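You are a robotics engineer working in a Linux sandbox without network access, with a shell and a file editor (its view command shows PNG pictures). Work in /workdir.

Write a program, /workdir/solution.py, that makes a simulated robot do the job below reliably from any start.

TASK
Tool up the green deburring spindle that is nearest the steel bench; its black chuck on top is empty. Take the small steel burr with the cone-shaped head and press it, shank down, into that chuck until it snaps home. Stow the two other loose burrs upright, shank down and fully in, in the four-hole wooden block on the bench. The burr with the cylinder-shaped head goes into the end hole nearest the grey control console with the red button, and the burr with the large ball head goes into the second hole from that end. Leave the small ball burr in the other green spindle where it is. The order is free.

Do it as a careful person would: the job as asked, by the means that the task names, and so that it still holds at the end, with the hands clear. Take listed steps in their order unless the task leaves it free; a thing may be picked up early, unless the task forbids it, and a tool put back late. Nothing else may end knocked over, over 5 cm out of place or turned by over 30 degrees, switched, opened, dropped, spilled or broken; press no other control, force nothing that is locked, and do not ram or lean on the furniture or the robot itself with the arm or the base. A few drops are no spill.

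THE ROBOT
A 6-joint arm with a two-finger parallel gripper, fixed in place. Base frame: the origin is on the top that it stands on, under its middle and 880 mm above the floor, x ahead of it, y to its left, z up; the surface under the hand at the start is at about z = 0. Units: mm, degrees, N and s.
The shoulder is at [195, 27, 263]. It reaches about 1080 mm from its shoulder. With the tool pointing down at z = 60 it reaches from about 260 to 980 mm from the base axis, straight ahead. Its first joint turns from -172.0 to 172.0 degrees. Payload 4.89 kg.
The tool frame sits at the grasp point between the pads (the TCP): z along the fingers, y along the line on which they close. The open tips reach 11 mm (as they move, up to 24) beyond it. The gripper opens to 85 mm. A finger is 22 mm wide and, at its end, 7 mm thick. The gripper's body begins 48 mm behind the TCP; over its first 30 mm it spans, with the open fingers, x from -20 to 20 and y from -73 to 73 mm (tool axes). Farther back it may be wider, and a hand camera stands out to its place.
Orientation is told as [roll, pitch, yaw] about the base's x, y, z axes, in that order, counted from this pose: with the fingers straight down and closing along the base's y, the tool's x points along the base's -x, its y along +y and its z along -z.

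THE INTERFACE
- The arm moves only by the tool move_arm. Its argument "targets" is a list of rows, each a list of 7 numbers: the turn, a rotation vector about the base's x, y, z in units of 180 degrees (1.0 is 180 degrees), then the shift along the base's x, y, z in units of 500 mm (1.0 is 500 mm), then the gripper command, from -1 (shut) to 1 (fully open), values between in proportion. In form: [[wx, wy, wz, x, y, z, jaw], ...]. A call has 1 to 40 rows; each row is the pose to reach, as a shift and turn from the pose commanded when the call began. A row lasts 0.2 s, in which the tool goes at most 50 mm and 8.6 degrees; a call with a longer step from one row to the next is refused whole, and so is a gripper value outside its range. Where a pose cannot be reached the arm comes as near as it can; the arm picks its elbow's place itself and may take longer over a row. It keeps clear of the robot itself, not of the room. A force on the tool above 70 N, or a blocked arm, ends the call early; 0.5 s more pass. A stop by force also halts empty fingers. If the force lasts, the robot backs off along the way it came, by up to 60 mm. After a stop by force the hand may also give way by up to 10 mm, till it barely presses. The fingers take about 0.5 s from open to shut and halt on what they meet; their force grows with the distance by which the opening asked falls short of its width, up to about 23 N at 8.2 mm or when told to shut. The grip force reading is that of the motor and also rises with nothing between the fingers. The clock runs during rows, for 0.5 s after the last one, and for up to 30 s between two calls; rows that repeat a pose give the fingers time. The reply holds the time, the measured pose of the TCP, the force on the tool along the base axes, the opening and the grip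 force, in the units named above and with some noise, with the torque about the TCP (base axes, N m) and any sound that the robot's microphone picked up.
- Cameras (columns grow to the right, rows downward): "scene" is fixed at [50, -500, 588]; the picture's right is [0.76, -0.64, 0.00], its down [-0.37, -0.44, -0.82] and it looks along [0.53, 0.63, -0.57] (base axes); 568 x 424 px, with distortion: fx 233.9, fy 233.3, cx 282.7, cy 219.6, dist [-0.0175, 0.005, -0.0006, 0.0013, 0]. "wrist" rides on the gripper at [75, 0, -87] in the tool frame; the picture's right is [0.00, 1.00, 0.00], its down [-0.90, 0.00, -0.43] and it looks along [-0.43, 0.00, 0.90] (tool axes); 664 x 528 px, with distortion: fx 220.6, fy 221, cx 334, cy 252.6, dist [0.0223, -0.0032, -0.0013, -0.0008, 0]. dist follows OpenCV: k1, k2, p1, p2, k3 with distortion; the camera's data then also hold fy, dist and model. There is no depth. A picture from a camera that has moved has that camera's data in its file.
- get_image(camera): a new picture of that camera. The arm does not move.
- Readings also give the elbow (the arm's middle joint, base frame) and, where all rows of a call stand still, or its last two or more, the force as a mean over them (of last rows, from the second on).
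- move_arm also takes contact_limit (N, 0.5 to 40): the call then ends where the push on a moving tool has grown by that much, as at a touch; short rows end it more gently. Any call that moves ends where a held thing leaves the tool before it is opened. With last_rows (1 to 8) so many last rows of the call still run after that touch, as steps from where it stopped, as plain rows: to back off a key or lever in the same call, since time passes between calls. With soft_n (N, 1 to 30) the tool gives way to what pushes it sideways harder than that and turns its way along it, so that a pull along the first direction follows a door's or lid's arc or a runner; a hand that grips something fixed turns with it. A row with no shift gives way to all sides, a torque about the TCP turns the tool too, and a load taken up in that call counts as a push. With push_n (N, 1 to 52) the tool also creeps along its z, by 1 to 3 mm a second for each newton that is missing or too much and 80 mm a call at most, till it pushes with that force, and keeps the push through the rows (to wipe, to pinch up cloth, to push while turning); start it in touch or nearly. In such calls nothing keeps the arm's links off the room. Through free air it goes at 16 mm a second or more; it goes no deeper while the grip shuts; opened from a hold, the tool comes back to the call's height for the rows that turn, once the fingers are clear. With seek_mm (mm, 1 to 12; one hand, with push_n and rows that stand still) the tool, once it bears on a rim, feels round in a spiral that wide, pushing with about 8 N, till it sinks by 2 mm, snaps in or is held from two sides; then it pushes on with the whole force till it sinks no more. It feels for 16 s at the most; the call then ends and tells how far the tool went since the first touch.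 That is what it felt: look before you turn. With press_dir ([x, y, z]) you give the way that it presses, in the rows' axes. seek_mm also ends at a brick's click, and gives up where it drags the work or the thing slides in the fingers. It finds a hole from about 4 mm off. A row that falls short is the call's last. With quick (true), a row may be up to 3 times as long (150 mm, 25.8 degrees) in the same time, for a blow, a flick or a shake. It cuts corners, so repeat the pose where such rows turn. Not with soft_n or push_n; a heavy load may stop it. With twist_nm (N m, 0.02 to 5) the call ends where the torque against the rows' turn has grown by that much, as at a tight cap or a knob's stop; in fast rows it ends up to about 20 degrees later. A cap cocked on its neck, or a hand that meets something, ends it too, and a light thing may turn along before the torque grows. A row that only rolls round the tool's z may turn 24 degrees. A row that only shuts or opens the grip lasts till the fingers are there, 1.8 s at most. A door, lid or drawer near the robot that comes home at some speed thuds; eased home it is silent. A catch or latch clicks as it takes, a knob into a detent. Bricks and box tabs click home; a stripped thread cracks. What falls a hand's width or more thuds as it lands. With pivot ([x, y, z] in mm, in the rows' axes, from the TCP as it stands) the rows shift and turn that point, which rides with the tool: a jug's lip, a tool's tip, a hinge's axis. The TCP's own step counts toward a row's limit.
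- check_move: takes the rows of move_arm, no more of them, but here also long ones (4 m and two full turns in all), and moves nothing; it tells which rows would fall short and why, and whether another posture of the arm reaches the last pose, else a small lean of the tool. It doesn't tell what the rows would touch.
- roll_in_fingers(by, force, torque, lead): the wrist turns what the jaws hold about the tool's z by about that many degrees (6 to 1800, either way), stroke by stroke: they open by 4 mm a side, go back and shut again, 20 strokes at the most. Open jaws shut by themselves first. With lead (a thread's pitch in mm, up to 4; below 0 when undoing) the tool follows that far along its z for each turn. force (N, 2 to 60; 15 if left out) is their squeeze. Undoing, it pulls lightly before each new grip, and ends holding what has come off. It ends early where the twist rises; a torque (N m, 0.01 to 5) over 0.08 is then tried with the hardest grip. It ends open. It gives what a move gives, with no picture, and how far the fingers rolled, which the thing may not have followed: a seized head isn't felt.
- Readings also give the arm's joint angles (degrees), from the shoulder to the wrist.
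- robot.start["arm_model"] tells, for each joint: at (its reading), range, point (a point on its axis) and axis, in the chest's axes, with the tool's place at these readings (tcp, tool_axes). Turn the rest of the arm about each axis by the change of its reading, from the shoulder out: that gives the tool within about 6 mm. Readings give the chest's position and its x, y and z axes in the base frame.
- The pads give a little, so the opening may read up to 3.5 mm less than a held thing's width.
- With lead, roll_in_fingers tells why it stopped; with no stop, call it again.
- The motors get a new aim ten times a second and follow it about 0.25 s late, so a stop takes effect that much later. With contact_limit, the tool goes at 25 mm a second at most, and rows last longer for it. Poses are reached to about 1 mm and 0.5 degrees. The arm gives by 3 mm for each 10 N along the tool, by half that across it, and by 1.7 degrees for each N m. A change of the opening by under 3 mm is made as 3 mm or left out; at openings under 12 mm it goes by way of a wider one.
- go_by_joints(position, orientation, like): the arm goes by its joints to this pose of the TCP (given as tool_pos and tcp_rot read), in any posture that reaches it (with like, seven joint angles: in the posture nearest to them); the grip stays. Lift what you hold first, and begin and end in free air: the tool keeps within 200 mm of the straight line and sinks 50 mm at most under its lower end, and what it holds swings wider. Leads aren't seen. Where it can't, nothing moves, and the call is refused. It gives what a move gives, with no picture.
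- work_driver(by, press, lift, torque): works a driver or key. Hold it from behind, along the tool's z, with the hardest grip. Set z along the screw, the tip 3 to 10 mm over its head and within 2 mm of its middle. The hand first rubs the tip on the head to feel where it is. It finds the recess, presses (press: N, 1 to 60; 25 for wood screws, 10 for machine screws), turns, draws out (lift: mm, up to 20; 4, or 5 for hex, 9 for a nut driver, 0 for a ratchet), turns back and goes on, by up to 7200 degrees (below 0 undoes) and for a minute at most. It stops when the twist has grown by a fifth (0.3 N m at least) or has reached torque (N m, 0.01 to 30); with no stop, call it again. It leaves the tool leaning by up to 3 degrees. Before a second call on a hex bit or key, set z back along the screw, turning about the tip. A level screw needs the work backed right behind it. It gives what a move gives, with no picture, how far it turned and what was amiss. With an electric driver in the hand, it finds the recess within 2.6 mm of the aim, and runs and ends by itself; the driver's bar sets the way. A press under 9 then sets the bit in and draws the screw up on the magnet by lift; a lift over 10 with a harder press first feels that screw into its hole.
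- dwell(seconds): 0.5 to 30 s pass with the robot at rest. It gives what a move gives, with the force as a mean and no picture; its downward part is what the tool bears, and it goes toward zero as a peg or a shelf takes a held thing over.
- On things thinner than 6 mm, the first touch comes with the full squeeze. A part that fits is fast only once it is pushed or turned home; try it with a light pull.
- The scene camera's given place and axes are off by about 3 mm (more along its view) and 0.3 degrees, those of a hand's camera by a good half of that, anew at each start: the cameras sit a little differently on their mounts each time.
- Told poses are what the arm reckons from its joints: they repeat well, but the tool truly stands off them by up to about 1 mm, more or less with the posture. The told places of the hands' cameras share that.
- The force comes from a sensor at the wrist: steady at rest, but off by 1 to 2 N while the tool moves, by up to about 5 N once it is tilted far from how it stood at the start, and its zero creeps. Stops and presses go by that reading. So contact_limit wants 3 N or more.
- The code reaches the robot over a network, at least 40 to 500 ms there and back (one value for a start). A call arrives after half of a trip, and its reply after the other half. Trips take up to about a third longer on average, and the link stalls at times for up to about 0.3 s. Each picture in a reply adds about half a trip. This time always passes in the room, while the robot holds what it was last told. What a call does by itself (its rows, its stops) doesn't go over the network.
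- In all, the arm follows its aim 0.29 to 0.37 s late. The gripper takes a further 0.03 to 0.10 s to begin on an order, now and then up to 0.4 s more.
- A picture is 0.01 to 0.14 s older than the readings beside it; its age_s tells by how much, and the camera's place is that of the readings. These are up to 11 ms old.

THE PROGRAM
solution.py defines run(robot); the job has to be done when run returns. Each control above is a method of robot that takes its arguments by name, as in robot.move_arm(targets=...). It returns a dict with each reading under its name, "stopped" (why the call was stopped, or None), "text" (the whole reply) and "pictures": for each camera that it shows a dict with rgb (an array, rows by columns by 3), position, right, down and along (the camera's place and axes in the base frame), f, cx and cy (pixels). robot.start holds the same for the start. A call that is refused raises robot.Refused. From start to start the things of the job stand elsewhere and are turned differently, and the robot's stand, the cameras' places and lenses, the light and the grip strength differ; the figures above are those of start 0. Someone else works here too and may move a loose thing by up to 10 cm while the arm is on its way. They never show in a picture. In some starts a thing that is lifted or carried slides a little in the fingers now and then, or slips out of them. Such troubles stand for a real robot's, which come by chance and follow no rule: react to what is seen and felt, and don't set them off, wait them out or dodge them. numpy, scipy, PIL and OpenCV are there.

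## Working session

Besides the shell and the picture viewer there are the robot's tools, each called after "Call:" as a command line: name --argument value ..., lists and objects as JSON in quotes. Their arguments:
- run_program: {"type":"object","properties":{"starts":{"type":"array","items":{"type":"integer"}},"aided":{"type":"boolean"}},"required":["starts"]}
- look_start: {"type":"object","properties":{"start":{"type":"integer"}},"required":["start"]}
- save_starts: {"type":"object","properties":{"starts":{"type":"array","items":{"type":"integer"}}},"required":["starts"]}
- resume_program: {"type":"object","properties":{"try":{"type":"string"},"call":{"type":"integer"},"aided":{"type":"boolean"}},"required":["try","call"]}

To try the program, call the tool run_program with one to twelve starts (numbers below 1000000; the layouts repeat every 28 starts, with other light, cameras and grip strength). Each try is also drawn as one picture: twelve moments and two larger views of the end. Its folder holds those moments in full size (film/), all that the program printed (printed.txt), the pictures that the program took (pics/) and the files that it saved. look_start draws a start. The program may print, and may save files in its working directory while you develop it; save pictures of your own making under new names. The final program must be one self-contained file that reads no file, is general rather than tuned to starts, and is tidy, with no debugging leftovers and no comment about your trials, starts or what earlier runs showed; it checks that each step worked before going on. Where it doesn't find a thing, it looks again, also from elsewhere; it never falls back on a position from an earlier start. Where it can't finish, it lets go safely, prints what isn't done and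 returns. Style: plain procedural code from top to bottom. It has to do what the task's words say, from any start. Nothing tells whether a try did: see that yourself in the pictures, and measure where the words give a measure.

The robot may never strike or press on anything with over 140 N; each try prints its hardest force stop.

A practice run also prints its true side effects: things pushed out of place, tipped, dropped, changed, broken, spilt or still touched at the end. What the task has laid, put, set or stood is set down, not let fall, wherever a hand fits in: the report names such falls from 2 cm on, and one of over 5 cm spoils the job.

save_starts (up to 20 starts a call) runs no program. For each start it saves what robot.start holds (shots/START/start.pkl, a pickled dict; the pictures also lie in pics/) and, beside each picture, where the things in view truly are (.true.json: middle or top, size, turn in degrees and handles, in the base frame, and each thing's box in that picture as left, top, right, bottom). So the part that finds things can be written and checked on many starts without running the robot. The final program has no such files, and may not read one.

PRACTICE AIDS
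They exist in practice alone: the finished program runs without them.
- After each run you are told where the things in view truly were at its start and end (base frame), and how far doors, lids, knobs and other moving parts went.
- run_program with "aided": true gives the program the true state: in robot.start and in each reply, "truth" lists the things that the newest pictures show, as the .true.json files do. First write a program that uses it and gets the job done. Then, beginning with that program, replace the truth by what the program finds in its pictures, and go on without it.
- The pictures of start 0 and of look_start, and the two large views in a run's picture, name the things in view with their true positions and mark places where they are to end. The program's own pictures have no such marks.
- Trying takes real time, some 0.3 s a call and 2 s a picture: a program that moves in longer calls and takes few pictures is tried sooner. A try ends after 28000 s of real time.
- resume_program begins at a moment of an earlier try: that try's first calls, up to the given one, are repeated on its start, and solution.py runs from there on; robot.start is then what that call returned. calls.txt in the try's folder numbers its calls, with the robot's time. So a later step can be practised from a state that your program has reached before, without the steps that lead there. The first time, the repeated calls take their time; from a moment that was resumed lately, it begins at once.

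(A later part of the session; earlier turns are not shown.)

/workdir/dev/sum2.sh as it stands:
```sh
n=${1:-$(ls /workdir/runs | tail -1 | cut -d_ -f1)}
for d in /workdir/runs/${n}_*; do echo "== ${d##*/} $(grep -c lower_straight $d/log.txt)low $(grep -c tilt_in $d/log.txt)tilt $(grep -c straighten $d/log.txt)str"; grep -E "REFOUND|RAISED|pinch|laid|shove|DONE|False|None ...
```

Call:
run_program --starts '[57,58,59,60,61,62,63,64,65,66,67,68]' --aided true

```text
start 57: the program ran to its end; ended at 584 s after 274 calls; force stops 0; side effects: none; picture: runs/057_start57/film.png
truly, at the start (base frame, mm): near spindle chuck middle [334.0, 271.0, 273.0], turned to 0.0 degrees (shut 0.0, open 360.0); cylinder burr middle [346.0, -78.0, 4.0], turned -45.0 degrees; fourth burr hole top [452.0, -70.0, 8.0], turned -45.0 degrees; large ball burr middle [169.0, -292.0, 23.0], turned 97.0 degrees; third burr hole top [426.0, -44.0, 8.0], turned -45.0 degrees; near spindle switch middle [484.0, -174.0, 110.0], turned to 0.0 degrees (shut 0.0, open 80.0); far spindle switch middle [537.0, -227.0, 110.0], turned to 0.0 degrees (shut 0.0, open 80.0); console emergency stop button middle [743.0, -318.0, 250.0], slid to 0.0 (shut 0.0, open 6.0); near brush switch middle [590.0, -280.0, 110.0], turned to 0.0 degrees (shut 0.0, open 80.0); far brush switch middle [643.0, -333.0, 110.0], turned to 0.0 degrees (shut 0.0, open 80.0); cone burr middle [375.0, 7.0, 33.0], turned -45.0 degrees
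truly, at the end (base frame, mm): near spindle chuck middle [334.0, 271.0, 273.0], turned to 1.1 degrees (shut 0.0, open 360.0); cylinder burr middle [451.0, -69.0, 32.0], turned -151.0 degrees; fourth burr hole top [452.0, -70.0, 8.0], turned -45.0 degrees; large ball burr middle [426.0, -45.0, 31.0], turned -58.0 degrees; third burr hole top [426.0, -44.0, 8.0], turned -45.0 degrees; near spindle switch middle [484.0, -174.0, 110.0], turned to 0.0 degrees (shut 0.0, open 80.0); near spindle nose middle [334.0, 271.0, 204.0], turned to -0.0 degrees (shut -4.0, open 4.0); cone burr middle [334.0, 271.0, 289.0], turned 150.0 degrees; far spindle switch middle [537.0, -227.0, 110.0], turned to 0.0 degrees (shut 0.0, open 80.0); near brush switch middle [590.0, -280.0, 110.0], turned to 0.0 degrees (shut 0.0, open 80.0); far brush switch middle [643.0, -333.0, 110.0], turned to 0.0 degrees (shut 0.0, open 80.0)
truly, parts that move: near spindle chuck turns from 0 (shut) to 360 (open) degrees: 0 at the start, -0.4 to 1.2 on the way, 1.1 at the end; near spindle switch turns from 0 (shut) to 80 (open) degrees: 0 at the start, 0 to 0 on the way, 0 at the end; far spindle switch turns from 0 (shut) to 80 (open) degrees: 0 at the start, 0 to 0 on the way, 0 at the end; console emergency stop button slides from 0 (shut) to 6 (open) mm: 0 at the start, 0 to 0 on the way, 0 at the end; near brush switch turns from 0 (shut) to 80 (open) degrees: 0 at the start, 0 to 0 on the way, 0 at the end; far brush switch turns from 0 (shut) to 80 (open) degrees: 0 at the start, 0 to 0 on the way, 0 at the end; near spindle nose turns from -4 (shut) to 4 (open) degrees: 0 at the start, -0.2 to 0.1 on the way, -0 at the end; reset button slides from 0 (shut) to 4 (open) mm: -0 at the start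, -0 to -0 on the way, -0 at the end
the ball burr slipped out of the fingers

start 58: the program ran to its end; ended at 447 s after 237 calls; force stops 0; side effects: none; picture: runs/057_start58/film.png
truly, at the start (base frame, mm): near spindle chuck middle [428.0, -44.0, 273.0], turned to 0.0 degrees (shut 0.0, open 360.0); cylinder burr middle [189.0, -300.0, 4.0], turned -90.0 degrees; fourth burr hole top [270.0, -369.0, 8.0], turned -90.0 degrees; large ball burr middle [114.0, -300.0, 23.0], turned -176.0 degrees; third burr hole top [270.0, -333.0, 8.0], turned -90.0 degrees; near spindle switch middle [219.0, -465.0, 110.0], turned to 0.0 degrees (shut 0.0, open 80.0); far spindle switch middle [219.0, -540.0, 110.0], turned to 0.0 degrees (shut 0.0, open 80.0); console emergency stop button middle [300.0, -750.0, 250.0], slid to 0.0 (shut 0.0, open 6.0); near brush switch middle [219.0, -615.0, 110.0], turned to 0.0 degrees (shut 0.0, open 80.0)
truly, at the end (base frame, mm): near spindle chuck middle [428.0, -44.0, 273.0], turned to -2.5 degrees (shut 0.0, open 360.0); cylinder burr middle [270.0, -369.0, 32.0], turned 32.0 degrees; fourth burr hole top [270.0, -369.0, 8.0], turned -90.0 degrees; large ball burr middle [270.0, -333.0, 31.0], turned 8.0 degrees; third burr hole top [270.0, -333.0, 8.0], turned -90.0 degrees; near spindle switch middle [219.0, -465.0, 110.0], turned to 0.0 degrees (shut 0.0, open 80.0); near spindle nose middle [428.0, -44.0, 204.0], turned to -0.0 degrees (shut -4.0, open 4.0); cone burr middle [428.0, -44.0, 289.0], turned -144.0 degrees; far spindle switch middle [219.0, -540.0, 110.0], turned to 0.0 degrees (shut 0.0, open 80.0); near brush switch middle [219.0, -615.0, 110.0], turned to 0.0 degrees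 (shut 0.0, open 80.0)
truly, parts that move: near spindle chuck turns from 0 (shut) to 360 (open) degrees: 0 at the start, -2.6 to 0 on the way, -2.5 at the end; near spindle switch turns from 0 (shut) to 80 (open) degrees: 0 at the start, 0 to 0 on the way, 0 at the end; far spindle switch turns from 0 (shut) to 80 (open) degrees: 0 at the start, 0 to 0 on the way, 0 at the end; console emergency stop button slides from 0 (shut) to 6 (open) mm: 0 at the start, 0 to 0 on the way, 0 at the end; near brush switch turns from 0 (shut) to 80 (open) degrees: 0 at the start, 0 to 0 on the way, 0 at the end; near spindle nose turns from -4 (shut) to 4 (open) degrees: 0 at the start, -0.2 to 0.3 on the way, -0 at the end; far brush switch turns from 0 (shut) to 80 (open) degrees: 0 at the start, 0 to 0 on the way, 0 at the end; index button slides from 0 (shut) to 4 (open) mm: -0 at the start, -0 to -0 on the way, -0 at the end

start 59: the program ran to its end; ended at 523 s after 247 calls; force stops 0; side effects: none; picture: runs/057_start59/film.png
truly, at the start (base frame, mm): near spindle chuck middle [428.0, 5.0, 273.0], turned to 0.0 degrees (shut 0.0, open 360.0); cylinder burr middle [189.0, -250.0, 4.0], turned -90.0 degrees; fourth burr hole top [270.0, -319.0, 8.0], turned -90.0 degrees; large ball burr middle [311.0, -143.0, 23.0], turned 58.0 degrees; third burr hole top [270.0, -283.0, 8.0], turned -90.0 degrees; near spindle nose middle [428.0, 5.0, 204.0], turned to 0.0 degrees (shut -4.0, open 4.0); cone burr middle [270.0, -211.0, 33.0], turned -90.0 degrees; near spindle switch middle [219.0, -415.0, 110.0], turned to 0.0 degrees (shut 0.0, open 80.0)
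truly, at the end (base frame, mm): cylinder burr middle [271.0, -319.0, 32.0], turned 7.0 degrees; fourth burr hole top [270.0, -319.0, 8.0], turned -90.0 degrees; large ball burr middle [269.0, -283.0, 31.0], turned -150.0 degrees; third burr hole top [270.0, -283.0, 8.0], turned -90.0 degrees; near spindle switch middle [219.0, -415.0, 110.0], turned to 0.0 degrees (shut 0.0, open 80.0); far spindle switch middle [219.0, -490.0, 110.0], turned to 0.0 degrees (shut 0.0, open 80.0); near brush switch middle [219.0, -565.0, 110.0], turned to 0.0 degrees (shut 0.0, open 80.0)
truly, parts that move: near spindle chuck turns from 0 (shut) to 360 (open) degrees: 0 at the start, -1.9 to 0.1 on the way, -1.7 at the end; near spindle nose turns from -4 (shut) to 4 (open) degrees: 0 at the start, -0.3 to 0.2 on the way, -0 at the end; near spindle switch turns from 0 (shut) to 80 (open) degrees: 0 at the start, 0 to 0 on the way, 0 at the end; far spindle switch turns from 0 (shut) to 80 (open) degrees: 0 at the start, 0 to 0 on the way, 0 at the end; near brush switch turns from 0 (shut) to 80 (open) degrees: 0 at the start, 0 to 0 on the way, 0 at the end; console emergency stop button slides from 0 (shut) to 6 (open) mm: 0 at the start, 0 to 0 on the way, 0 at the end; far brush switch turns from 0 (shut) to 80 (open) degrees: 0 at the start, 0 to 0 on the way, 0 at the end; far spindle nose turns from -4 (shut) to 4 (open) degrees: 0 at the start, 0 to 0 on the way, 0 at the end

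start 60: the program ran to its end; ended at 439 s after 198 calls; force stops 0; side effects: none; picture: runs/057_start60/film.png
truly, at the start (base frame, mm): near spindle chuck middle [428.0, -44.0, 273.0], turned to 0.0 degrees (shut 0.0, open 360.0); cylinder burr middle [189.0, -300.0, 4.0], turned -90.0 degrees; fourth burr hole top [270.0, -369.0, 8.0], turned -90.0 degrees; large ball burr middle [99.0, -329.0, 23.0], turned 4.0 degrees; third burr hole top [270.0, -333.0, 8.0], turned -90.0 degrees; near spindle switch middle [219.0, -465.0, 110.0], turned to 0.0 degrees (shut 0.0, open 80.0); far spindle switch middle [219.0, -540.0, 110.0], turned to 0.0 degrees (shut 0.0, open 80.0); console emergency stop button middle [300.0, -750.0, 250.0], slid to 0.0 (shut 0.0, open 6.0); near brush switch middle [219.0, -615.0, 110.0], turned to 0.0 degrees (shut 0.0, open 80.0); far brush switch middle [219.0, -690.0, 110.0], turned to 0.0 degrees (shut 0.0, open 80.0); reset button middle [225.0, -780.0, 108.0], slid to -0.0 (shut 0.0, open 4.0)
truly, at the end (base frame, mm): near spindle chuck middle [428.0, -45.0, 273.0], turned to 0.9 degrees (shut 0.0, open 360.0); cylinder burr middle [270.0, -369.0, 32.0], turned 32.0 degrees; fourth burr hole top [270.0, -369.0, 8.0], turned -90.0 degrees; large ball burr middle [269.0, -334.0, 31.0], turned 156.0 degrees; third burr hole top [270.0, -333.0, 8.0], turned -90.0 degrees; near spindle switch middle [219.0, -465.0, 110.0], turned to 0.0 degrees (shut 0.0, open 80.0); near spindle nose middle [428.0, -45.0, 204.0], turned to 0.0 degrees (shut -4.0, open 4.0); cone burr middle [428.0, -45.0, 289.0], turned -148.0 degrees; far spindle switch middle [219.0, -540.0, 110.0], turned to 0.0 degrees (shut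 0.0, open 80.0); near brush switch middle [219.0, -615.0, 110.0], turned to 0.0 degrees (shut 0.0, open 80.0)
truly, parts that move: near spindle chuck turns from 0 (shut) to 360 (open) degrees: 0 at the start, -0.8 to 0.9 on the way, 0.9 at the end; near spindle switch turns from 0 (shut) to 80 (open) degrees: 0 at the start, 0 to 0 on the way, 0 at the end; far spindle switch turns from 0 (shut) to 80 (open) degrees: 0 at the start, 0 to 0 on the way, 0 at the end; console emergency stop button slides from 0 (shut) to 6 (open) mm: 0 at the start, 0 to 0 on the way, 0 at the end; near brush switch turns from 0 (shut) to 80 (open) degrees: 0 at the start, 0 to 0 on the way, 0 at the end; far brush switch turns from 0 (shut) to 80 (open) degrees: 0 at the start, 0 to 0 on the way, 0 at the end; reset button slides from 0 (shut) to 4 (open) mm: -0 at the start, -0 to -0 on the way, -0 at the end; near spindle nose turns from -4 (shut) to 4 (open) degrees: 0 at the start, -0.3 to 0.1 on the way, 0 at the end

start 61: the program ran to its end; ended at 927 s after 406 calls; force stops 0; side effects: none; picture: runs/057_start61/film.png
truly, at the start (base frame, mm): near spindle chuck middle [428.0, -95.0, 273.0], turned to 0.0 degrees (shut 0.0, open 360.0); cylinder burr middle [189.0, -350.0, 4.0], turned -90.0 degrees; fourth burr hole top [270.0, -419.0, 8.0], turned -90.0 degrees; large ball burr middle [110.0, -440.0, 23.0], turned 44.0 degrees; third burr hole top [270.0, -383.0, 8.0], turned -90.0 degrees; far spindle switch middle [219.0, -590.0, 110.0], turned to 0.0 degrees (shut 0.0, open 80.0); near spindle switch middle [219.0, -515.0, 110.0], turned to 0.0 degrees (shut 0.0, open 80.0); near brush switch middle [219.0, -665.0, 110.0], turned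 to 0.0 degrees (shut 0.0, open 80.0); far brush switch middle [219.0, -740.0, 110.0], turned to 0.0 degrees (shut 0.0, open 80.0); green parts tray middle [40.0, -675.0, 20.0], turned -91.0 degrees
truly, at the end (base frame, mm): near spindle chuck middle [428.0, -95.0, 273.0], turned to -8.4 degrees (shut 0.0, open 360.0); cylinder burr middle [270.0, -419.0, 32.0], turned -128.0 degrees; fourth burr hole top [270.0, -419.0, 8.0], turned -90.0 degrees; large ball burr middle [270.0, -384.0, 31.0], turned 149.0 degrees; third burr hole top [270.0, -383.0, 8.0], turned -90.0 degrees; near spindle switch middle [219.0, -515.0, 110.0], turned to 0.0 degrees (shut 0.0, open 80.0); near spindle nose middle [428.0, -95.0, 204.0], turned to 0.0 degrees (shut -4.0, open 4.0); cone burr middle [428.0, -95.0, 289.0], turned -80.0 degrees; far spindle switch middle [219.0, -590.0, 110.0], turned to 0.0 degrees (shut 0.0, open 80.0); near brush switch middle [219.0, -665.0, 110.0], turned to 0.0 degrees (shut 0.0, open 80.0)
truly, parts that move: near spindle chuck turns from 0 (shut) to 360 (open) degrees: 0 at the start, -8.6 to 0.4 on the way, -8.4 at the end; far spindle switch turns from 0 (shut) to 80 (open) degrees: 0 at the start, 0 to 0 on the way, 0 at the end; near spindle switch turns from 0 (shut) to 80 (open) degrees: 0 at the start, 0 to 0 on the way, 0 at the end; near brush switch turns from 0 (shut) to 80 (open) degrees: 0 at the start, 0 to 0 on the way, 0 at the end; far brush switch turns from 0 (shut) to 80 (open) degrees: 0 at the start, 0 to 0 on the way, 0 at the end; near spindle nose turns from -4 (shut) to 4 (open) degrees: 0 at the start, -0.4 to 0.4 on the way, 0 at the end; console emergency stop button slides from 0 (shut) to 6 (open) mm: 0 at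 the start, 0 to 0 on the way, 0 at the end; reset button slides from 0 (shut) to 4 (open) mm: -0 at the start, -0 to -0 on the way, -0 at the end
the cone burr slipped out of the fingers
the cone burr slipped out of the fingers

start 62: the program ran to its end; ended at 853 s after 385 calls; force stops 0; side effects: none; picture: runs/057_start62/film.png
truly, at the start (base frame, mm): near spindle chuck middle [94.0, 378.0, 273.0], turned to 0.0 degrees (shut 0.0, open 360.0); cylinder burr middle [350.0, 139.0, 4.0], turned 0.0 degrees; fourth burr hole top [419.0, 220.0, 8.0], turned 0.0 degrees; large ball burr middle [328.0, -101.0, 23.0], turned 35.0 degrees; third burr hole top [383.0, 220.0, 8.0], turned 0.0 degrees; near spindle nose middle [94.0, 378.0, 204.0], turned to 0.0 degrees (shut -4.0, open 4.0); small ball burr middle [85.0, 730.0, 284.0], turned 0.0 degrees; far spindle chuck middle [85.0, 730.0, 267.0], turned to 0.0 degrees (shut 0.0, open 360.0)
truly, at the end (base frame, mm): near spindle chuck middle [95.0, 378.0, 273.0], turned to -4.1 degrees (shut 0.0, open 360.0); cylinder burr middle [419.0, 220.0, 32.0], turned 122.0 degrees; fourth burr hole top [419.0, 220.0, 8.0], turned 0.0 degrees; large ball burr middle [383.0, 221.0, 31.0], turned 60.0 degrees; third burr hole top [383.0, 220.0, 8.0], turned 0.0 degrees; near spindle switch middle [515.0, 169.0, 110.0], turned to 0.0 degrees (shut 0.0, open 80.0); near spindle nose middle [95.0, 378.0, 204.0], turned to 0.0 degrees (shut -4.0, open 4.0); far spindle switch middle [590.0, 169.0, 110.0], turned to 0.0 degrees (shut 0.0, open 80.0); near brush switch middle [665.0, 169.0, 110.0], turned to 0.0 degrees (shut 0.0, open 80.0); far brush switch middle [740.0, 169.0,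 110.0], turned to 0.0 degrees (shut 0.0, open 80.0)
truly, parts that move: near spindle chuck turns from 0 (shut) to 360 (open) degrees: 0 at the start, -4.2 to 0 on the way, -4.1 at the end; near spindle nose turns from -4 (shut) to 4 (open) degrees: 0 at the start, -0.2 to 0.4 on the way, 0 at the end; far spindle chuck turns from 0 (shut) to 360 (open) degrees: 0 at the start, 0 to 0 on the way, 0 at the end; near spindle switch turns from 0 (shut) to 80 (open) degrees: 0 at the start, 0 to 0 on the way, 0 at the end; far spindle switch turns from 0 (shut) to 80 (open) degrees: 0 at the start, 0 to 0 on the way, 0 at the end; near brush switch turns from 0 (shut) to 80 (open) degrees: 0 at the start, 0 to 0 on the way, 0 at the end; console emergency stop button slides from 0 (shut) to 6 (open) mm: 0 at the start, 0 to 0 on the way, 0 at the end; far brush switch turns from 0 (shut) to 80 (open) degrees: 0 at the start, 0 to 0 on the way, 0 at the end

start 63: the program ran to its end; ended at 796 s after 370 calls; force stops 0; side effects: none; picture: runs/057_start63/film.png
truly, at the start (base frame, mm): near spindle chuck middle [94.0, 378.0, 273.0], turned to 0.0 degrees (shut 0.0, open 360.0); cylinder burr middle [350.0, 139.0, 4.0], turned 0.0 degrees; fourth burr hole top [419.0, 220.0, 8.0], turned 0.0 degrees; large ball burr middle [439.0, -139.0, 23.0], turned 58.0 degrees; third burr hole top [383.0, 220.0, 8.0], turned 0.0 degrees; small ball burr middle [85.0, 730.0, 284.0], turned 0.0 degrees; far spindle chuck middle [85.0, 730.0, 267.0], turned to 0.0 degrees (shut 0.0, open 360.0); near spindle nose middle [94.0, 378.0, 204.0], turned to 0.0 degrees (shut -4.0, open 4.0); far spindle nose middle [85.0, 730.0, 201.0], turned to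 0.0 degrees (shut -4.0, open 4.0)
truly, at the end (base frame, mm): near spindle chuck middle [94.0, 378.0, 273.0], turned to -10.5 degrees (shut 0.0, open 360.0); cylinder burr middle [419.0, 220.0, 32.0], turned 121.0 degrees; fourth burr hole top [419.0, 220.0, 8.0], turned 0.0 degrees; large ball burr middle [383.0, 219.0, 31.0], turned 138.0 degrees; third burr hole top [383.0, 220.0, 8.0], turned 0.0 degrees; near spindle switch middle [515.0, 169.0, 110.0], turned to 0.0 degrees (shut 0.0, open 80.0); near spindle nose middle [94.0, 378.0, 204.0], turned to -0.0 degrees (shut -4.0, open 4.0); far spindle switch middle [590.0, 169.0, 110.0], turned to 0.0 degrees (shut 0.0, open 80.0); near brush switch middle [665.0, 169.0, 110.0], turned to 0.0 degrees (shut 0.0, open 80.0); far brush switch middle [740.0, 169.0, 110.0], turned to 0.0 degrees (shut 0.0, open 80.0)
truly, parts that move: near spindle chuck turns from 0 (shut) to 360 (open) degrees: 0 at the start, -10.5 to 0 on the way, -10.5 at the end; far spindle chuck turns from 0 (shut) to 360 (open) degrees: 0 at the start, 0 to 0 on the way, 0 at the end; near spindle nose turns from -4 (shut) to 4 (open) degrees: 0 at the start, -0.3 to 0.4 on the way, -0 at the end; far spindle nose turns from -4 (shut) to 4 (open) degrees: 0 at the start, 0 to 0 on the way, 0 at the end; near spindle switch turns from 0 (shut) to 80 (open) degrees: 0 at the start, 0 to 0 on the way, 0 at the end; far spindle switch turns from 0 (shut) to 80 (open) degrees: 0 at the start, 0 to 0 on the way, 0 at the end; near brush switch turns from 0 (shut) to 80 (open) degrees: 0 at the start, 0 to 0 on the way, 0 at the end; console emergency stop button slides from 0 (shut) to 6 (open) mm: 0 at the start, 0 to 0 on the way, 0 at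 the end

start 64: the program ran to its end; ended at 499 s after 215 calls; force stops 0; side effects: none; picture: runs/057_start64/film.png
truly, at the start (base frame, mm): near spindle chuck middle [334.0, 271.0, 273.0], turned to 0.0 degrees (shut 0.0, open 360.0); cylinder burr middle [346.0, -78.0, 4.0], turned -45.0 degrees; fourth burr hole top [452.0, -70.0, 8.0], turned -45.0 degrees; large ball burr middle [199.0, -283.0, 23.0], turned 139.0 degrees; third burr hole top [426.0, -45.0, 8.0], turned -45.0 degrees; near spindle nose middle [334.0, 271.0, 204.0], turned to 0.0 degrees (shut -4.0, open 4.0); small ball burr middle [576.0, 527.0, 284.0], turned -45.0 degrees; far spindle chuck middle [576.0, 527.0, 267.0], turned to 0.0 degrees (shut 0.0, open 360.0); far spindle nose middle [576.0, 527.0, 201.0], turned to 0.0 degrees (shut -4.0, open 4.0)
truly, at the end (base frame, mm): near spindle chuck middle [334.0, 271.0, 273.0], turned to 0.5 degrees (shut 0.0, open 360.0); cylinder burr middle [452.0, -70.0, 32.0], turned 33.0 degrees; fourth burr hole top [452.0, -70.0, 8.0], turned -45.0 degrees; large ball burr middle [426.0, -45.0, 31.0], turned -37.0 degrees; third burr hole top [426.0, -45.0, 8.0], turned -45.0 degrees; near spindle switch middle [484.0, -174.0, 110.0], turned to 0.0 degrees (shut 0.0, open 80.0); near spindle nose middle [334.0, 271.0, 204.0], turned to -0.0 degrees (shut -4.0, open 4.0); far spindle switch middle [537.0, -227.0, 110.0], turned to 0.0 degrees (shut 0.0, open 80.0); near brush switch middle [590.0, -280.0, 110.0], turned to 0.0 degrees (shut 0.0, open 80.0); far brush switch middle [643.0, -333.0, 110.0], turned to 0.0 degrees (shut 0.0, open 80.0)
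truly, parts that move: near spindle chuck turns from 0 (shut) to 360 (open) degrees: 0 at the start, -0.4 to 0.8 on the way, 0.5 at the end; near spindle nose turns from -4 (shut) to 4 (open) degrees: 0 at the start, -0.2 to 0.2 on the way, -0 at the end; far spindle chuck turns from 0 (shut) to 360 (open) degrees: 0 at the start, 0 to 0 on the way, 0 at the end; far spindle nose turns from -4 (shut) to 4 (open) degrees: 0 at the start, 0 to 0 on the way, 0 at the end; near spindle switch turns from 0 (shut) to 80 (open) degrees: 0 at the start, 0 to 0 on the way, 0 at the end; far spindle switch turns from 0 (shut) to 80 (open) degrees: 0 at the start, 0 to 0 on the way, 0 at the end; near brush switch turns from 0 (shut) to 80 (open) degrees: 0 at the start, 0 to 0 on the way, 0 at the end; console emergency stop button slides from 0 (shut) to 6 (open) mm: 0 at the start, 0 to 0 on the way, 0 at the end

start 65: the program ran to its end; ended at 534 s after 233 calls; force stops 0; side effects: none; picture: runs/057_start65/film.png
truly, at the start (base frame, mm): near spindle chuck middle [428.0, -44.0, 273.0], turned to 0.0 degrees (shut 0.0, open 360.0); cylinder burr middle [189.0, -300.0, 4.0], turned -90.0 degrees; fourth burr hole top [270.0, -369.0, 8.0], turned -90.0 degrees; large ball burr middle [171.0, -268.0, 23.0], turned 160.0 degrees; third burr hole top [270.0, -333.0, 8.0], turned -90.0 degrees; console emergency stop button middle [300.0, -750.0, 250.0], slid to 0.0 (shut 0.0, open 6.0); far spindle switch middle [219.0, -540.0, 110.0], turned to 0.0 degrees (shut 0.0, open 80.0); near brush switch middle [219.0, -615.0, 110.0], turned to 0.0 degrees (shut 0.0, open 80.0); near spindle switch middle [219.0, -465.0, 110.0], turned to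 0.0 degrees (shut 0.0, open 80.0); far brush switch middle [219.0, -690.0, 110.0], turned to 0.0 degrees (shut 0.0, open 80.0); reset button middle [225.0, -780.0, 108.0], slid to -0.0 (shut 0.0, open 4.0); green parts tray middle [40.0, -625.0, 20.0], turned -91.0 degrees
truly, at the end (base frame, mm): near spindle chuck middle [428.0, -44.0, 273.0], turned to -3.0 degrees (shut 0.0, open 360.0); cylinder burr middle [270.0, -369.0, 32.0], turned 32.0 degrees; fourth burr hole top [270.0, -369.0, 8.0], turned -90.0 degrees; large ball burr middle [269.0, -333.0, 31.0], turned -16.0 degrees; third burr hole top [270.0, -333.0, 8.0], turned -90.0 degrees; near spindle switch middle [219.0, -465.0, 110.0], turned to 0.0 degrees (shut 0.0, open 80.0); near spindle nose middle [428.0, -44.0, 204.0], turned to -0.0 degrees (shut -4.0, open 4.0); cone burr middle [428.0, -44.0, 289.0], turned -146.0 degrees; far spindle switch middle [219.0, -540.0, 110.0], turned to 0.0 degrees (shut 0.0, open 80.0); near brush switch middle [219.0, -615.0, 110.0], turned to 0.0 degrees (shut 0.0, open 80.0)
truly, parts that move: near spindle chuck turns from 0 (shut) to 360 (open) degrees: 0 at the start, -4.3 to 0 on the way, -3 at the end; console emergency stop button slides from 0 (shut) to 6 (open) mm: 0 at the start, 0 to 0 on the way, 0 at the end; far spindle switch turns from 0 (shut) to 80 (open) degrees: 0 at the start, 0 to 0 on the way, 0 at the end; near brush switch turns from 0 (shut) to 80 (open) degrees: 0 at the start, 0 to 0 on the way, 0 at the end; near spindle switch turns from 0 (shut) to 80 (open) degrees: 0 at the start, 0 to 0 on the way, 0 at the end; far brush switch turns from 0 (shut) to 80 (open) degrees: 0 at the start, 0 to 0 on the way, 0 at the end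; reset button slides from 0 (shut) to 4 (open) mm: -0 at the start, -0 to -0 on the way, -0 at the end; near spindle nose turns from -4 (shut) to 4 (open) degrees: 0 at the start, -0.2 to 0.2 on the way, -0 at the end

start 66: the program ran to its end; ended at 437 s after 202 calls; force stops 0; side effects: none; picture: runs/057_start66/film.png
truly, at the start (base frame, mm): near spindle chuck middle [95.0, 378.0, 273.0], turned to 0.0 degrees (shut 0.0, open 360.0); cylinder burr middle [350.0, 139.0, 4.0], turned 0.0 degrees; fourth burr hole top [419.0, 220.0, 8.0], turned 0.0 degrees; large ball burr middle [335.0, -3.0, 23.0], turned -71.0 degrees; third burr hole top [383.0, 220.0, 8.0], turned 0.0 degrees; near spindle nose middle [95.0, 378.0, 204.0], turned to 0.0 degrees (shut -4.0, open 4.0); small ball burr middle [85.0, 730.0, 284.0], turned 0.0 degrees; far spindle chuck middle [85.0, 730.0, 267.0], turned to 0.0 degrees (shut 0.0, open 360.0); far spindle nose middle [85.0, 730.0, 201.0], turned to 0.0 degrees (shut -4.0, open 4.0)
truly, at the end (base frame, mm): cylinder burr middle [418.0, 220.0, 32.0], turned 86.0 degrees; fourth burr hole top [419.0, 220.0, 8.0], turned 0.0 degrees; large ball burr middle [383.0, 220.0, 31.0], turned -79.0 degrees; third burr hole top [383.0, 220.0, 8.0], turned 0.0 degrees; near spindle switch middle [515.0, 169.0, 110.0], turned to 0.0 degrees (shut 0.0, open 80.0); near spindle nose middle [95.0, 378.0, 204.0], turned to 0.0 degrees (shut -4.0, open 4.0); far spindle switch middle [590.0, 169.0, 110.0], turned to 0.0 degrees (shut 0.0, open 80.0); near brush switch middle [665.0, 169.0, 110.0], turned to 0.0 degrees (shut 0.0, open 80.0); far brush switch middle [740.0, 169.0, 110.0], turned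 to 0.0 degrees (shut 0.0, open 80.0)
truly, parts that move: near spindle chuck turns from 0 (shut) to 360 (open) degrees: 0 at the start, -0.3 to 1.1 on the way, 0.9 at the end; near spindle nose turns from -4 (shut) to 4 (open) degrees: 0 at the start, -0.2 to 0.1 on the way, 0 at the end; far spindle chuck turns from 0 (shut) to 360 (open) degrees: 0 at the start, 0 to 0 on the way, 0 at the end; far spindle nose turns from -4 (shut) to 4 (open) degrees: 0 at the start, 0 to 0 on the way, 0 at the end; near spindle switch turns from 0 (shut) to 80 (open) degrees: 0 at the start, 0 to 0 on the way, 0 at the end; far spindle switch turns from 0 (shut) to 80 (open) degrees: 0 at the start, 0 to 0 on the way, 0 at the end; near brush switch turns from 0 (shut) to 80 (open) degrees: 0 at the start, 0 to 0 on the way, 0 at the end; console emergency stop button slides from 0 (shut) to 6 (open) mm: 0 at the start, 0 to 0 on the way, 0 at the end

start 67: the program ran to its end; ended at 391 s after 182 calls; force stops 0; side effects: none; picture: runs/057_start67/film.png
truly, at the start (base frame, mm): near spindle chuck middle [378.0, -44.0, 273.0], turned to 0.0 degrees (shut 0.0, open 360.0); cylinder burr middle [139.0, -300.0, 4.0], turned -90.0 degrees; fourth burr hole top [220.0, -369.0, 8.0], turned -90.0 degrees; large ball burr middle [265.0, -258.0, 23.0], turned -33.0 degrees; third burr hole top [220.0, -333.0, 8.0], turned -90.0 degrees; console emergency stop button middle [250.0, -750.0, 250.0], slid to 0.0 (shut 0.0, open 6.0); far spindle switch middle [169.0, -540.0, 110.0], turned to 0.0 degrees (shut 0.0, open 80.0); near spindle switch middle [169.0, -465.0, 110.0], turned to 0.0 degrees (shut 0.0, open 80.0); near brush switch middle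 [169.0, -615.0, 110.0], turned to 0.0 degrees (shut 0.0, open 80.0); far brush switch middle [169.0, -690.0, 110.0], turned to 0.0 degrees (shut 0.0, open 80.0); reset button middle [175.0, -780.0, 108.0], slid to -0.0 (shut 0.0, open 4.0); green parts tray middle [-10.0, -625.0, 20.0], turned -91.0 degrees
truly, at the end (base frame, mm): near spindle chuck middle [378.0, -45.0, 273.0], turned to -1.3 degrees (shut 0.0, open 360.0); cylinder burr middle [220.0, -368.0, 32.0], turned -20.0 degrees; fourth burr hole top [220.0, -369.0, 8.0], turned -90.0 degrees; large ball burr middle [219.0, -333.0, 31.0], turned 151.0 degrees; third burr hole top [220.0, -333.0, 8.0], turned -90.0 degrees; near spindle switch middle [169.0, -465.0, 110.0], turned to 0.0 degrees (shut 0.0, open 80.0); far spindle switch middle [169.0, -540.0, 110.0], turned to 0.0 degrees (shut 0.0, open 80.0); near brush switch middle [169.0, -615.0, 110.0], turned to 0.0 degrees (shut 0.0, open 80.0); far brush switch middle [169.0, -690.0, 110.0], turned to 0.0 degrees (shut 0.0, open 80.0); green parts tray middle [-10.0, -625.0, 20.0], turned -91.0 degrees; near spindle nose middle [378.0, -45.0, 204.0], turned to 0.0 degrees (shut -4.0, open 4.0); cone burr middle [378.0, -45.0, 289.0], turned -112.0 degrees; finished casting middle [40.0, -720.0, 27.0], turned -92.0 degrees; index button middle [175.0, -780.0, 46.0], slid to -0.0 (shut 0.0, open 4.0)
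truly, parts that move: near spindle chuck turns from 0 (shut) to 360 (open) degrees: 0 at the start, -1.4 to 0 on the way, -1.3 at the end; console emergency stop button slides from 0 (shut) to 6 (open) mm: 0 at the start, 0 to 0 on the way, 0 at the end; far spindle switch turns from 0 (shut) to 80 (open) degrees: 0 at the start, 0 to 0 on the way, 0 at the end; near spindle switch turns from 0 (shut) to 80 (open) degrees: 0 at the start, 0 to 0 on the way, 0 at the end; near brush switch turns from 0 (shut) to 80 (open) degrees: 0 at the start, 0 to 0 on the way, 0 at the end; far brush switch turns from 0 (shut) to 80 (open) degrees: 0 at the start, 0 to 0 on the way, 0 at the end; reset button slides from 0 (shut) to 4 (open) mm: -0 at the start, -0 to -0 on the way, -0 at the end; near spindle nose turns from -4 (shut) to 4 (open) degrees: 0 at the start, -0.2 to 0.4 on the way, 0 at the end

start 68: the program ran to its end; ended at 528 s after 235 calls; force stops 0; side effects: none; picture: runs/057_start68/film.png
truly, at the start (base frame, mm): near spindle chuck middle [428.0, -95.0, 273.0], turned to 0.0 degrees (shut 0.0, open 360.0); cylinder burr middle [189.0, -350.0, 4.0], turned -90.0 degrees; fourth burr hole top [270.0, -419.0, 8.0], turned -90.0 degrees; large ball burr middle [282.0, -196.0, 23.0], turned 83.0 degrees; third burr hole top [270.0, -383.0, 8.0], turned -90.0 degrees; near spindle nose middle [428.0, -95.0, 204.0], turned to 0.0 degrees (shut -4.0, open 4.0); small ball burr middle [780.0, -85.0, 284.0], turned -90.0 degrees; far spindle chuck middle [780.0, -85.0, 267.0], turned to 0.0 degrees (shut 0.0, open 360.0); far spindle nose middle [780.0, -85.0, 201.0], turned to 0.0 degrees (shut -4.0, open 4.0)
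truly, at the end (base frame, mm): near spindle chuck middle [428.0, -95.0, 273.0], turned to 2.7 degrees (shut 0.0, open 360.0); cylinder burr middle [270.0, -418.0, 32.0], turned 12.0 degrees; fourth burr hole top [270.0, -419.0, 8.0], turned -90.0 degrees; large ball burr middle [269.0, -384.0, 31.0], turned -101.0 degrees; third burr hole top [270.0, -383.0, 8.0], turned -90.0 degrees; near spindle switch middle [219.0, -515.0, 110.0], turned to 0.0 degrees (shut 0.0, open 80.0); near spindle nose middle [428.0, -95.0, 204.0], turned to 0.0 degrees (shut -4.0, open 4.0); far spindle switch middle [219.0, -590.0, 110.0], turned to 0.0 degrees (shut 0.0, open 80.0); near brush switch middle [219.0, -665.0, 110.0], turned to 0.0 degrees (shut 0.0, open 80.0)
truly, parts that move: near spindle chuck turns from 0 (shut) to 360 (open) degrees: 0 at the start, 0 to 2.8 on the way, 2.7 at the end; near spindle nose turns from -4 (shut) to 4 (open) degrees: 0 at the start, -0.2 to 0.5 on the way, 0 at the end; far spindle chuck turns from 0 (shut) to 360 (open) degrees: 0 at the start, 0 to 0 on the way, 0 at the end; far spindle nose turns from -4 (shut) to 4 (open) degrees: 0 at the start, 0 to 0 on the way, 0 at the end; near spindle switch turns from 0 (shut) to 80 (open) degrees: 0 at the start, 0 to 0 on the way, 0 at the end; far spindle switch turns from 0 (shut) to 80 (open) degrees: 0 at the start, 0 to 0 on the way, 0 at the end; near brush switch turns from 0 (shut) to 80 (open) degrees: 0 at the start, 0 to 0 on the way, 0 at the end; far brush switch turns from 0 (shut) to 80 (open) degrees: 0 at the start, 0 to 0 on the way, 0 at the end
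```

```bash
cd /workdir && sh dev/sum2.sh
```

```text
== 057_start57 4low 2tilt 2str
52 hover  ball SLIP;52 insert  ball SLIP;64 REFOUND ball 0.69, [-153 -7 9], 129 true [-145 -22 5], 86;272 DONE {'cone', 'ball', 'cylinder'};
== 057_start58 4low 2tilt 1str
235 DONE {'cylinder', 'ball', 'cone'};
== 057_start59 4low 2tilt 2str
245 DONE {'ball', 'cylinder', 'cone'};
== 057_start60 3low 1tilt 1str
196 DONE {'ball', 'cone', 'cylinder'};
== 057_start61 6low 4tilt 4str
234 hover  cone SLIP;234 insert  cone SLIP;246 REFOUND cone 0.89, [-28 97 5], 159 true [-20 94 5], 86;307 straighten  cone SLIP;307 insert  cone SLIP;320 REFOUND cone 0.89, [-22 54 32], 60 true [-24 50 24], 28;404 DONE {'cone', 'cylinder', 'ball'};
== 057_start62 6low 4tilt 3str
383 DONE {'ball', 'cylinder', 'cone'};
== 057_start63 6low 4tilt 2str
368 DONE {'ball', 'cylinder', 'cone'};
== 057_start64 3low 1tilt 1str
213 DONE {'cone', 'cylinder', 'ball'};
== 057_start65 4low 2tilt 1str
231 DONE {'ball', 'cone', 'cylinder'};
== 057_start66 3low 1tilt 1str
200 DONE {'cylinder', 'cone', 'ball'};
== 057_start67 3low 1tilt 1str
182 DONE {'ball', 'cone', 'cylinder'};
== 057_start68 4low 2tilt 1str
233 DONE {'cone', 'ball', 'cylinder'};
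```

```bash
cd /workdir && cat src/*.py > /tmp/final.py && (python3 -m pyflakes /tmp/final.py; python3 -m pycodestyle --max-line-length=100 /tmp/final.py | head) 2>&1 | head; python3 - <<'E'
import ast,re,collections
s=open('/tmp/final.py').read(); t=ast.parse(s)
loads=collections.Counter(n.id for n in ast.walk(t) if isinstance(n,ast.Name) and isinstance(n.ctx,ast.Load))
for n in t.body:
    names=[n.name] if isinstance(n,(ast.FunctionDef,ast.ClassDef)) else [x.id for tg in getattr(n,'targets',[]) for x in ast.walk(tg) if isinstance(x,ast.Name)]
    if isinstance(n,(ast.Import,ast.ImportFrom)): names=[a.asname or a.name for a in n.names]
    for x in names:
        if not loads[x]: print('unused top',x)
    if isinstance(n,ast.FunctionDef):
        st={x.id for x in ast.walk(n) if isinstance(x,ast.Name) and isinstance(x.ctx,ast.Store)}|{a.arg for a in n.args.args}
        ld={x.id for x in ast.walk(n) if isinstance(x,ast.Name) and isinstance(x.ctx,ast.Load)}
        if st-ld-{'_'}: print('unused local',n.name,st-ld-{'_'})
attrs_st={x.attr for x in ast.walk(t) if isinstance(x,ast.Attribute) and isinstance(x.ctx,ast.Store)}|{k.arg for x in ast.walk(t) if isinstance(x,ast.Call) and getattr(x.func,'id','')=='Record' for k in x.keywords}
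attrs_ld={x.attr for x in ast.walk(t) if isinstance(x,ast.Attribute) and isinstance(x.ctx,ast.Load)}
print('attrs',attrs_st-attrs_ld)
E
awk 'length>100{print FILENAME":"FNR":"length}' src/*.py | sed 's/src\///' | tr '\n' ' '
```

```text
python3.13: No module named pyflakes
python3.13: No module named pycodestyle
attrs {None}
a_head.py:57:104 b_pic.py:38:101 c_fit.py:138:102 d_room.py:51:101 d_room.py:165:102 d_room.py:170:101 d_room.py:209:101 d_room.py:230:107 f_find.py:7:101 f_find.py:11:103 f_find.py:59:102 f_find.py:61:101 f_find.py:100:103 f_find.py:108:105 f_find.py:134:104 g_burr.py:79:101 g_burr.py:111:101 g_burr.py:143:102 g_burr.py:177:102 g_burr.py:207:107 g_burr.py:208:112 h_pick.py:30:103 h_pick.py:81:103 h_pick.py:99:105 h_pick.py:162:112 h_pick.py:196:109 i_place.py:35:102 i_place.py:119:101 
```

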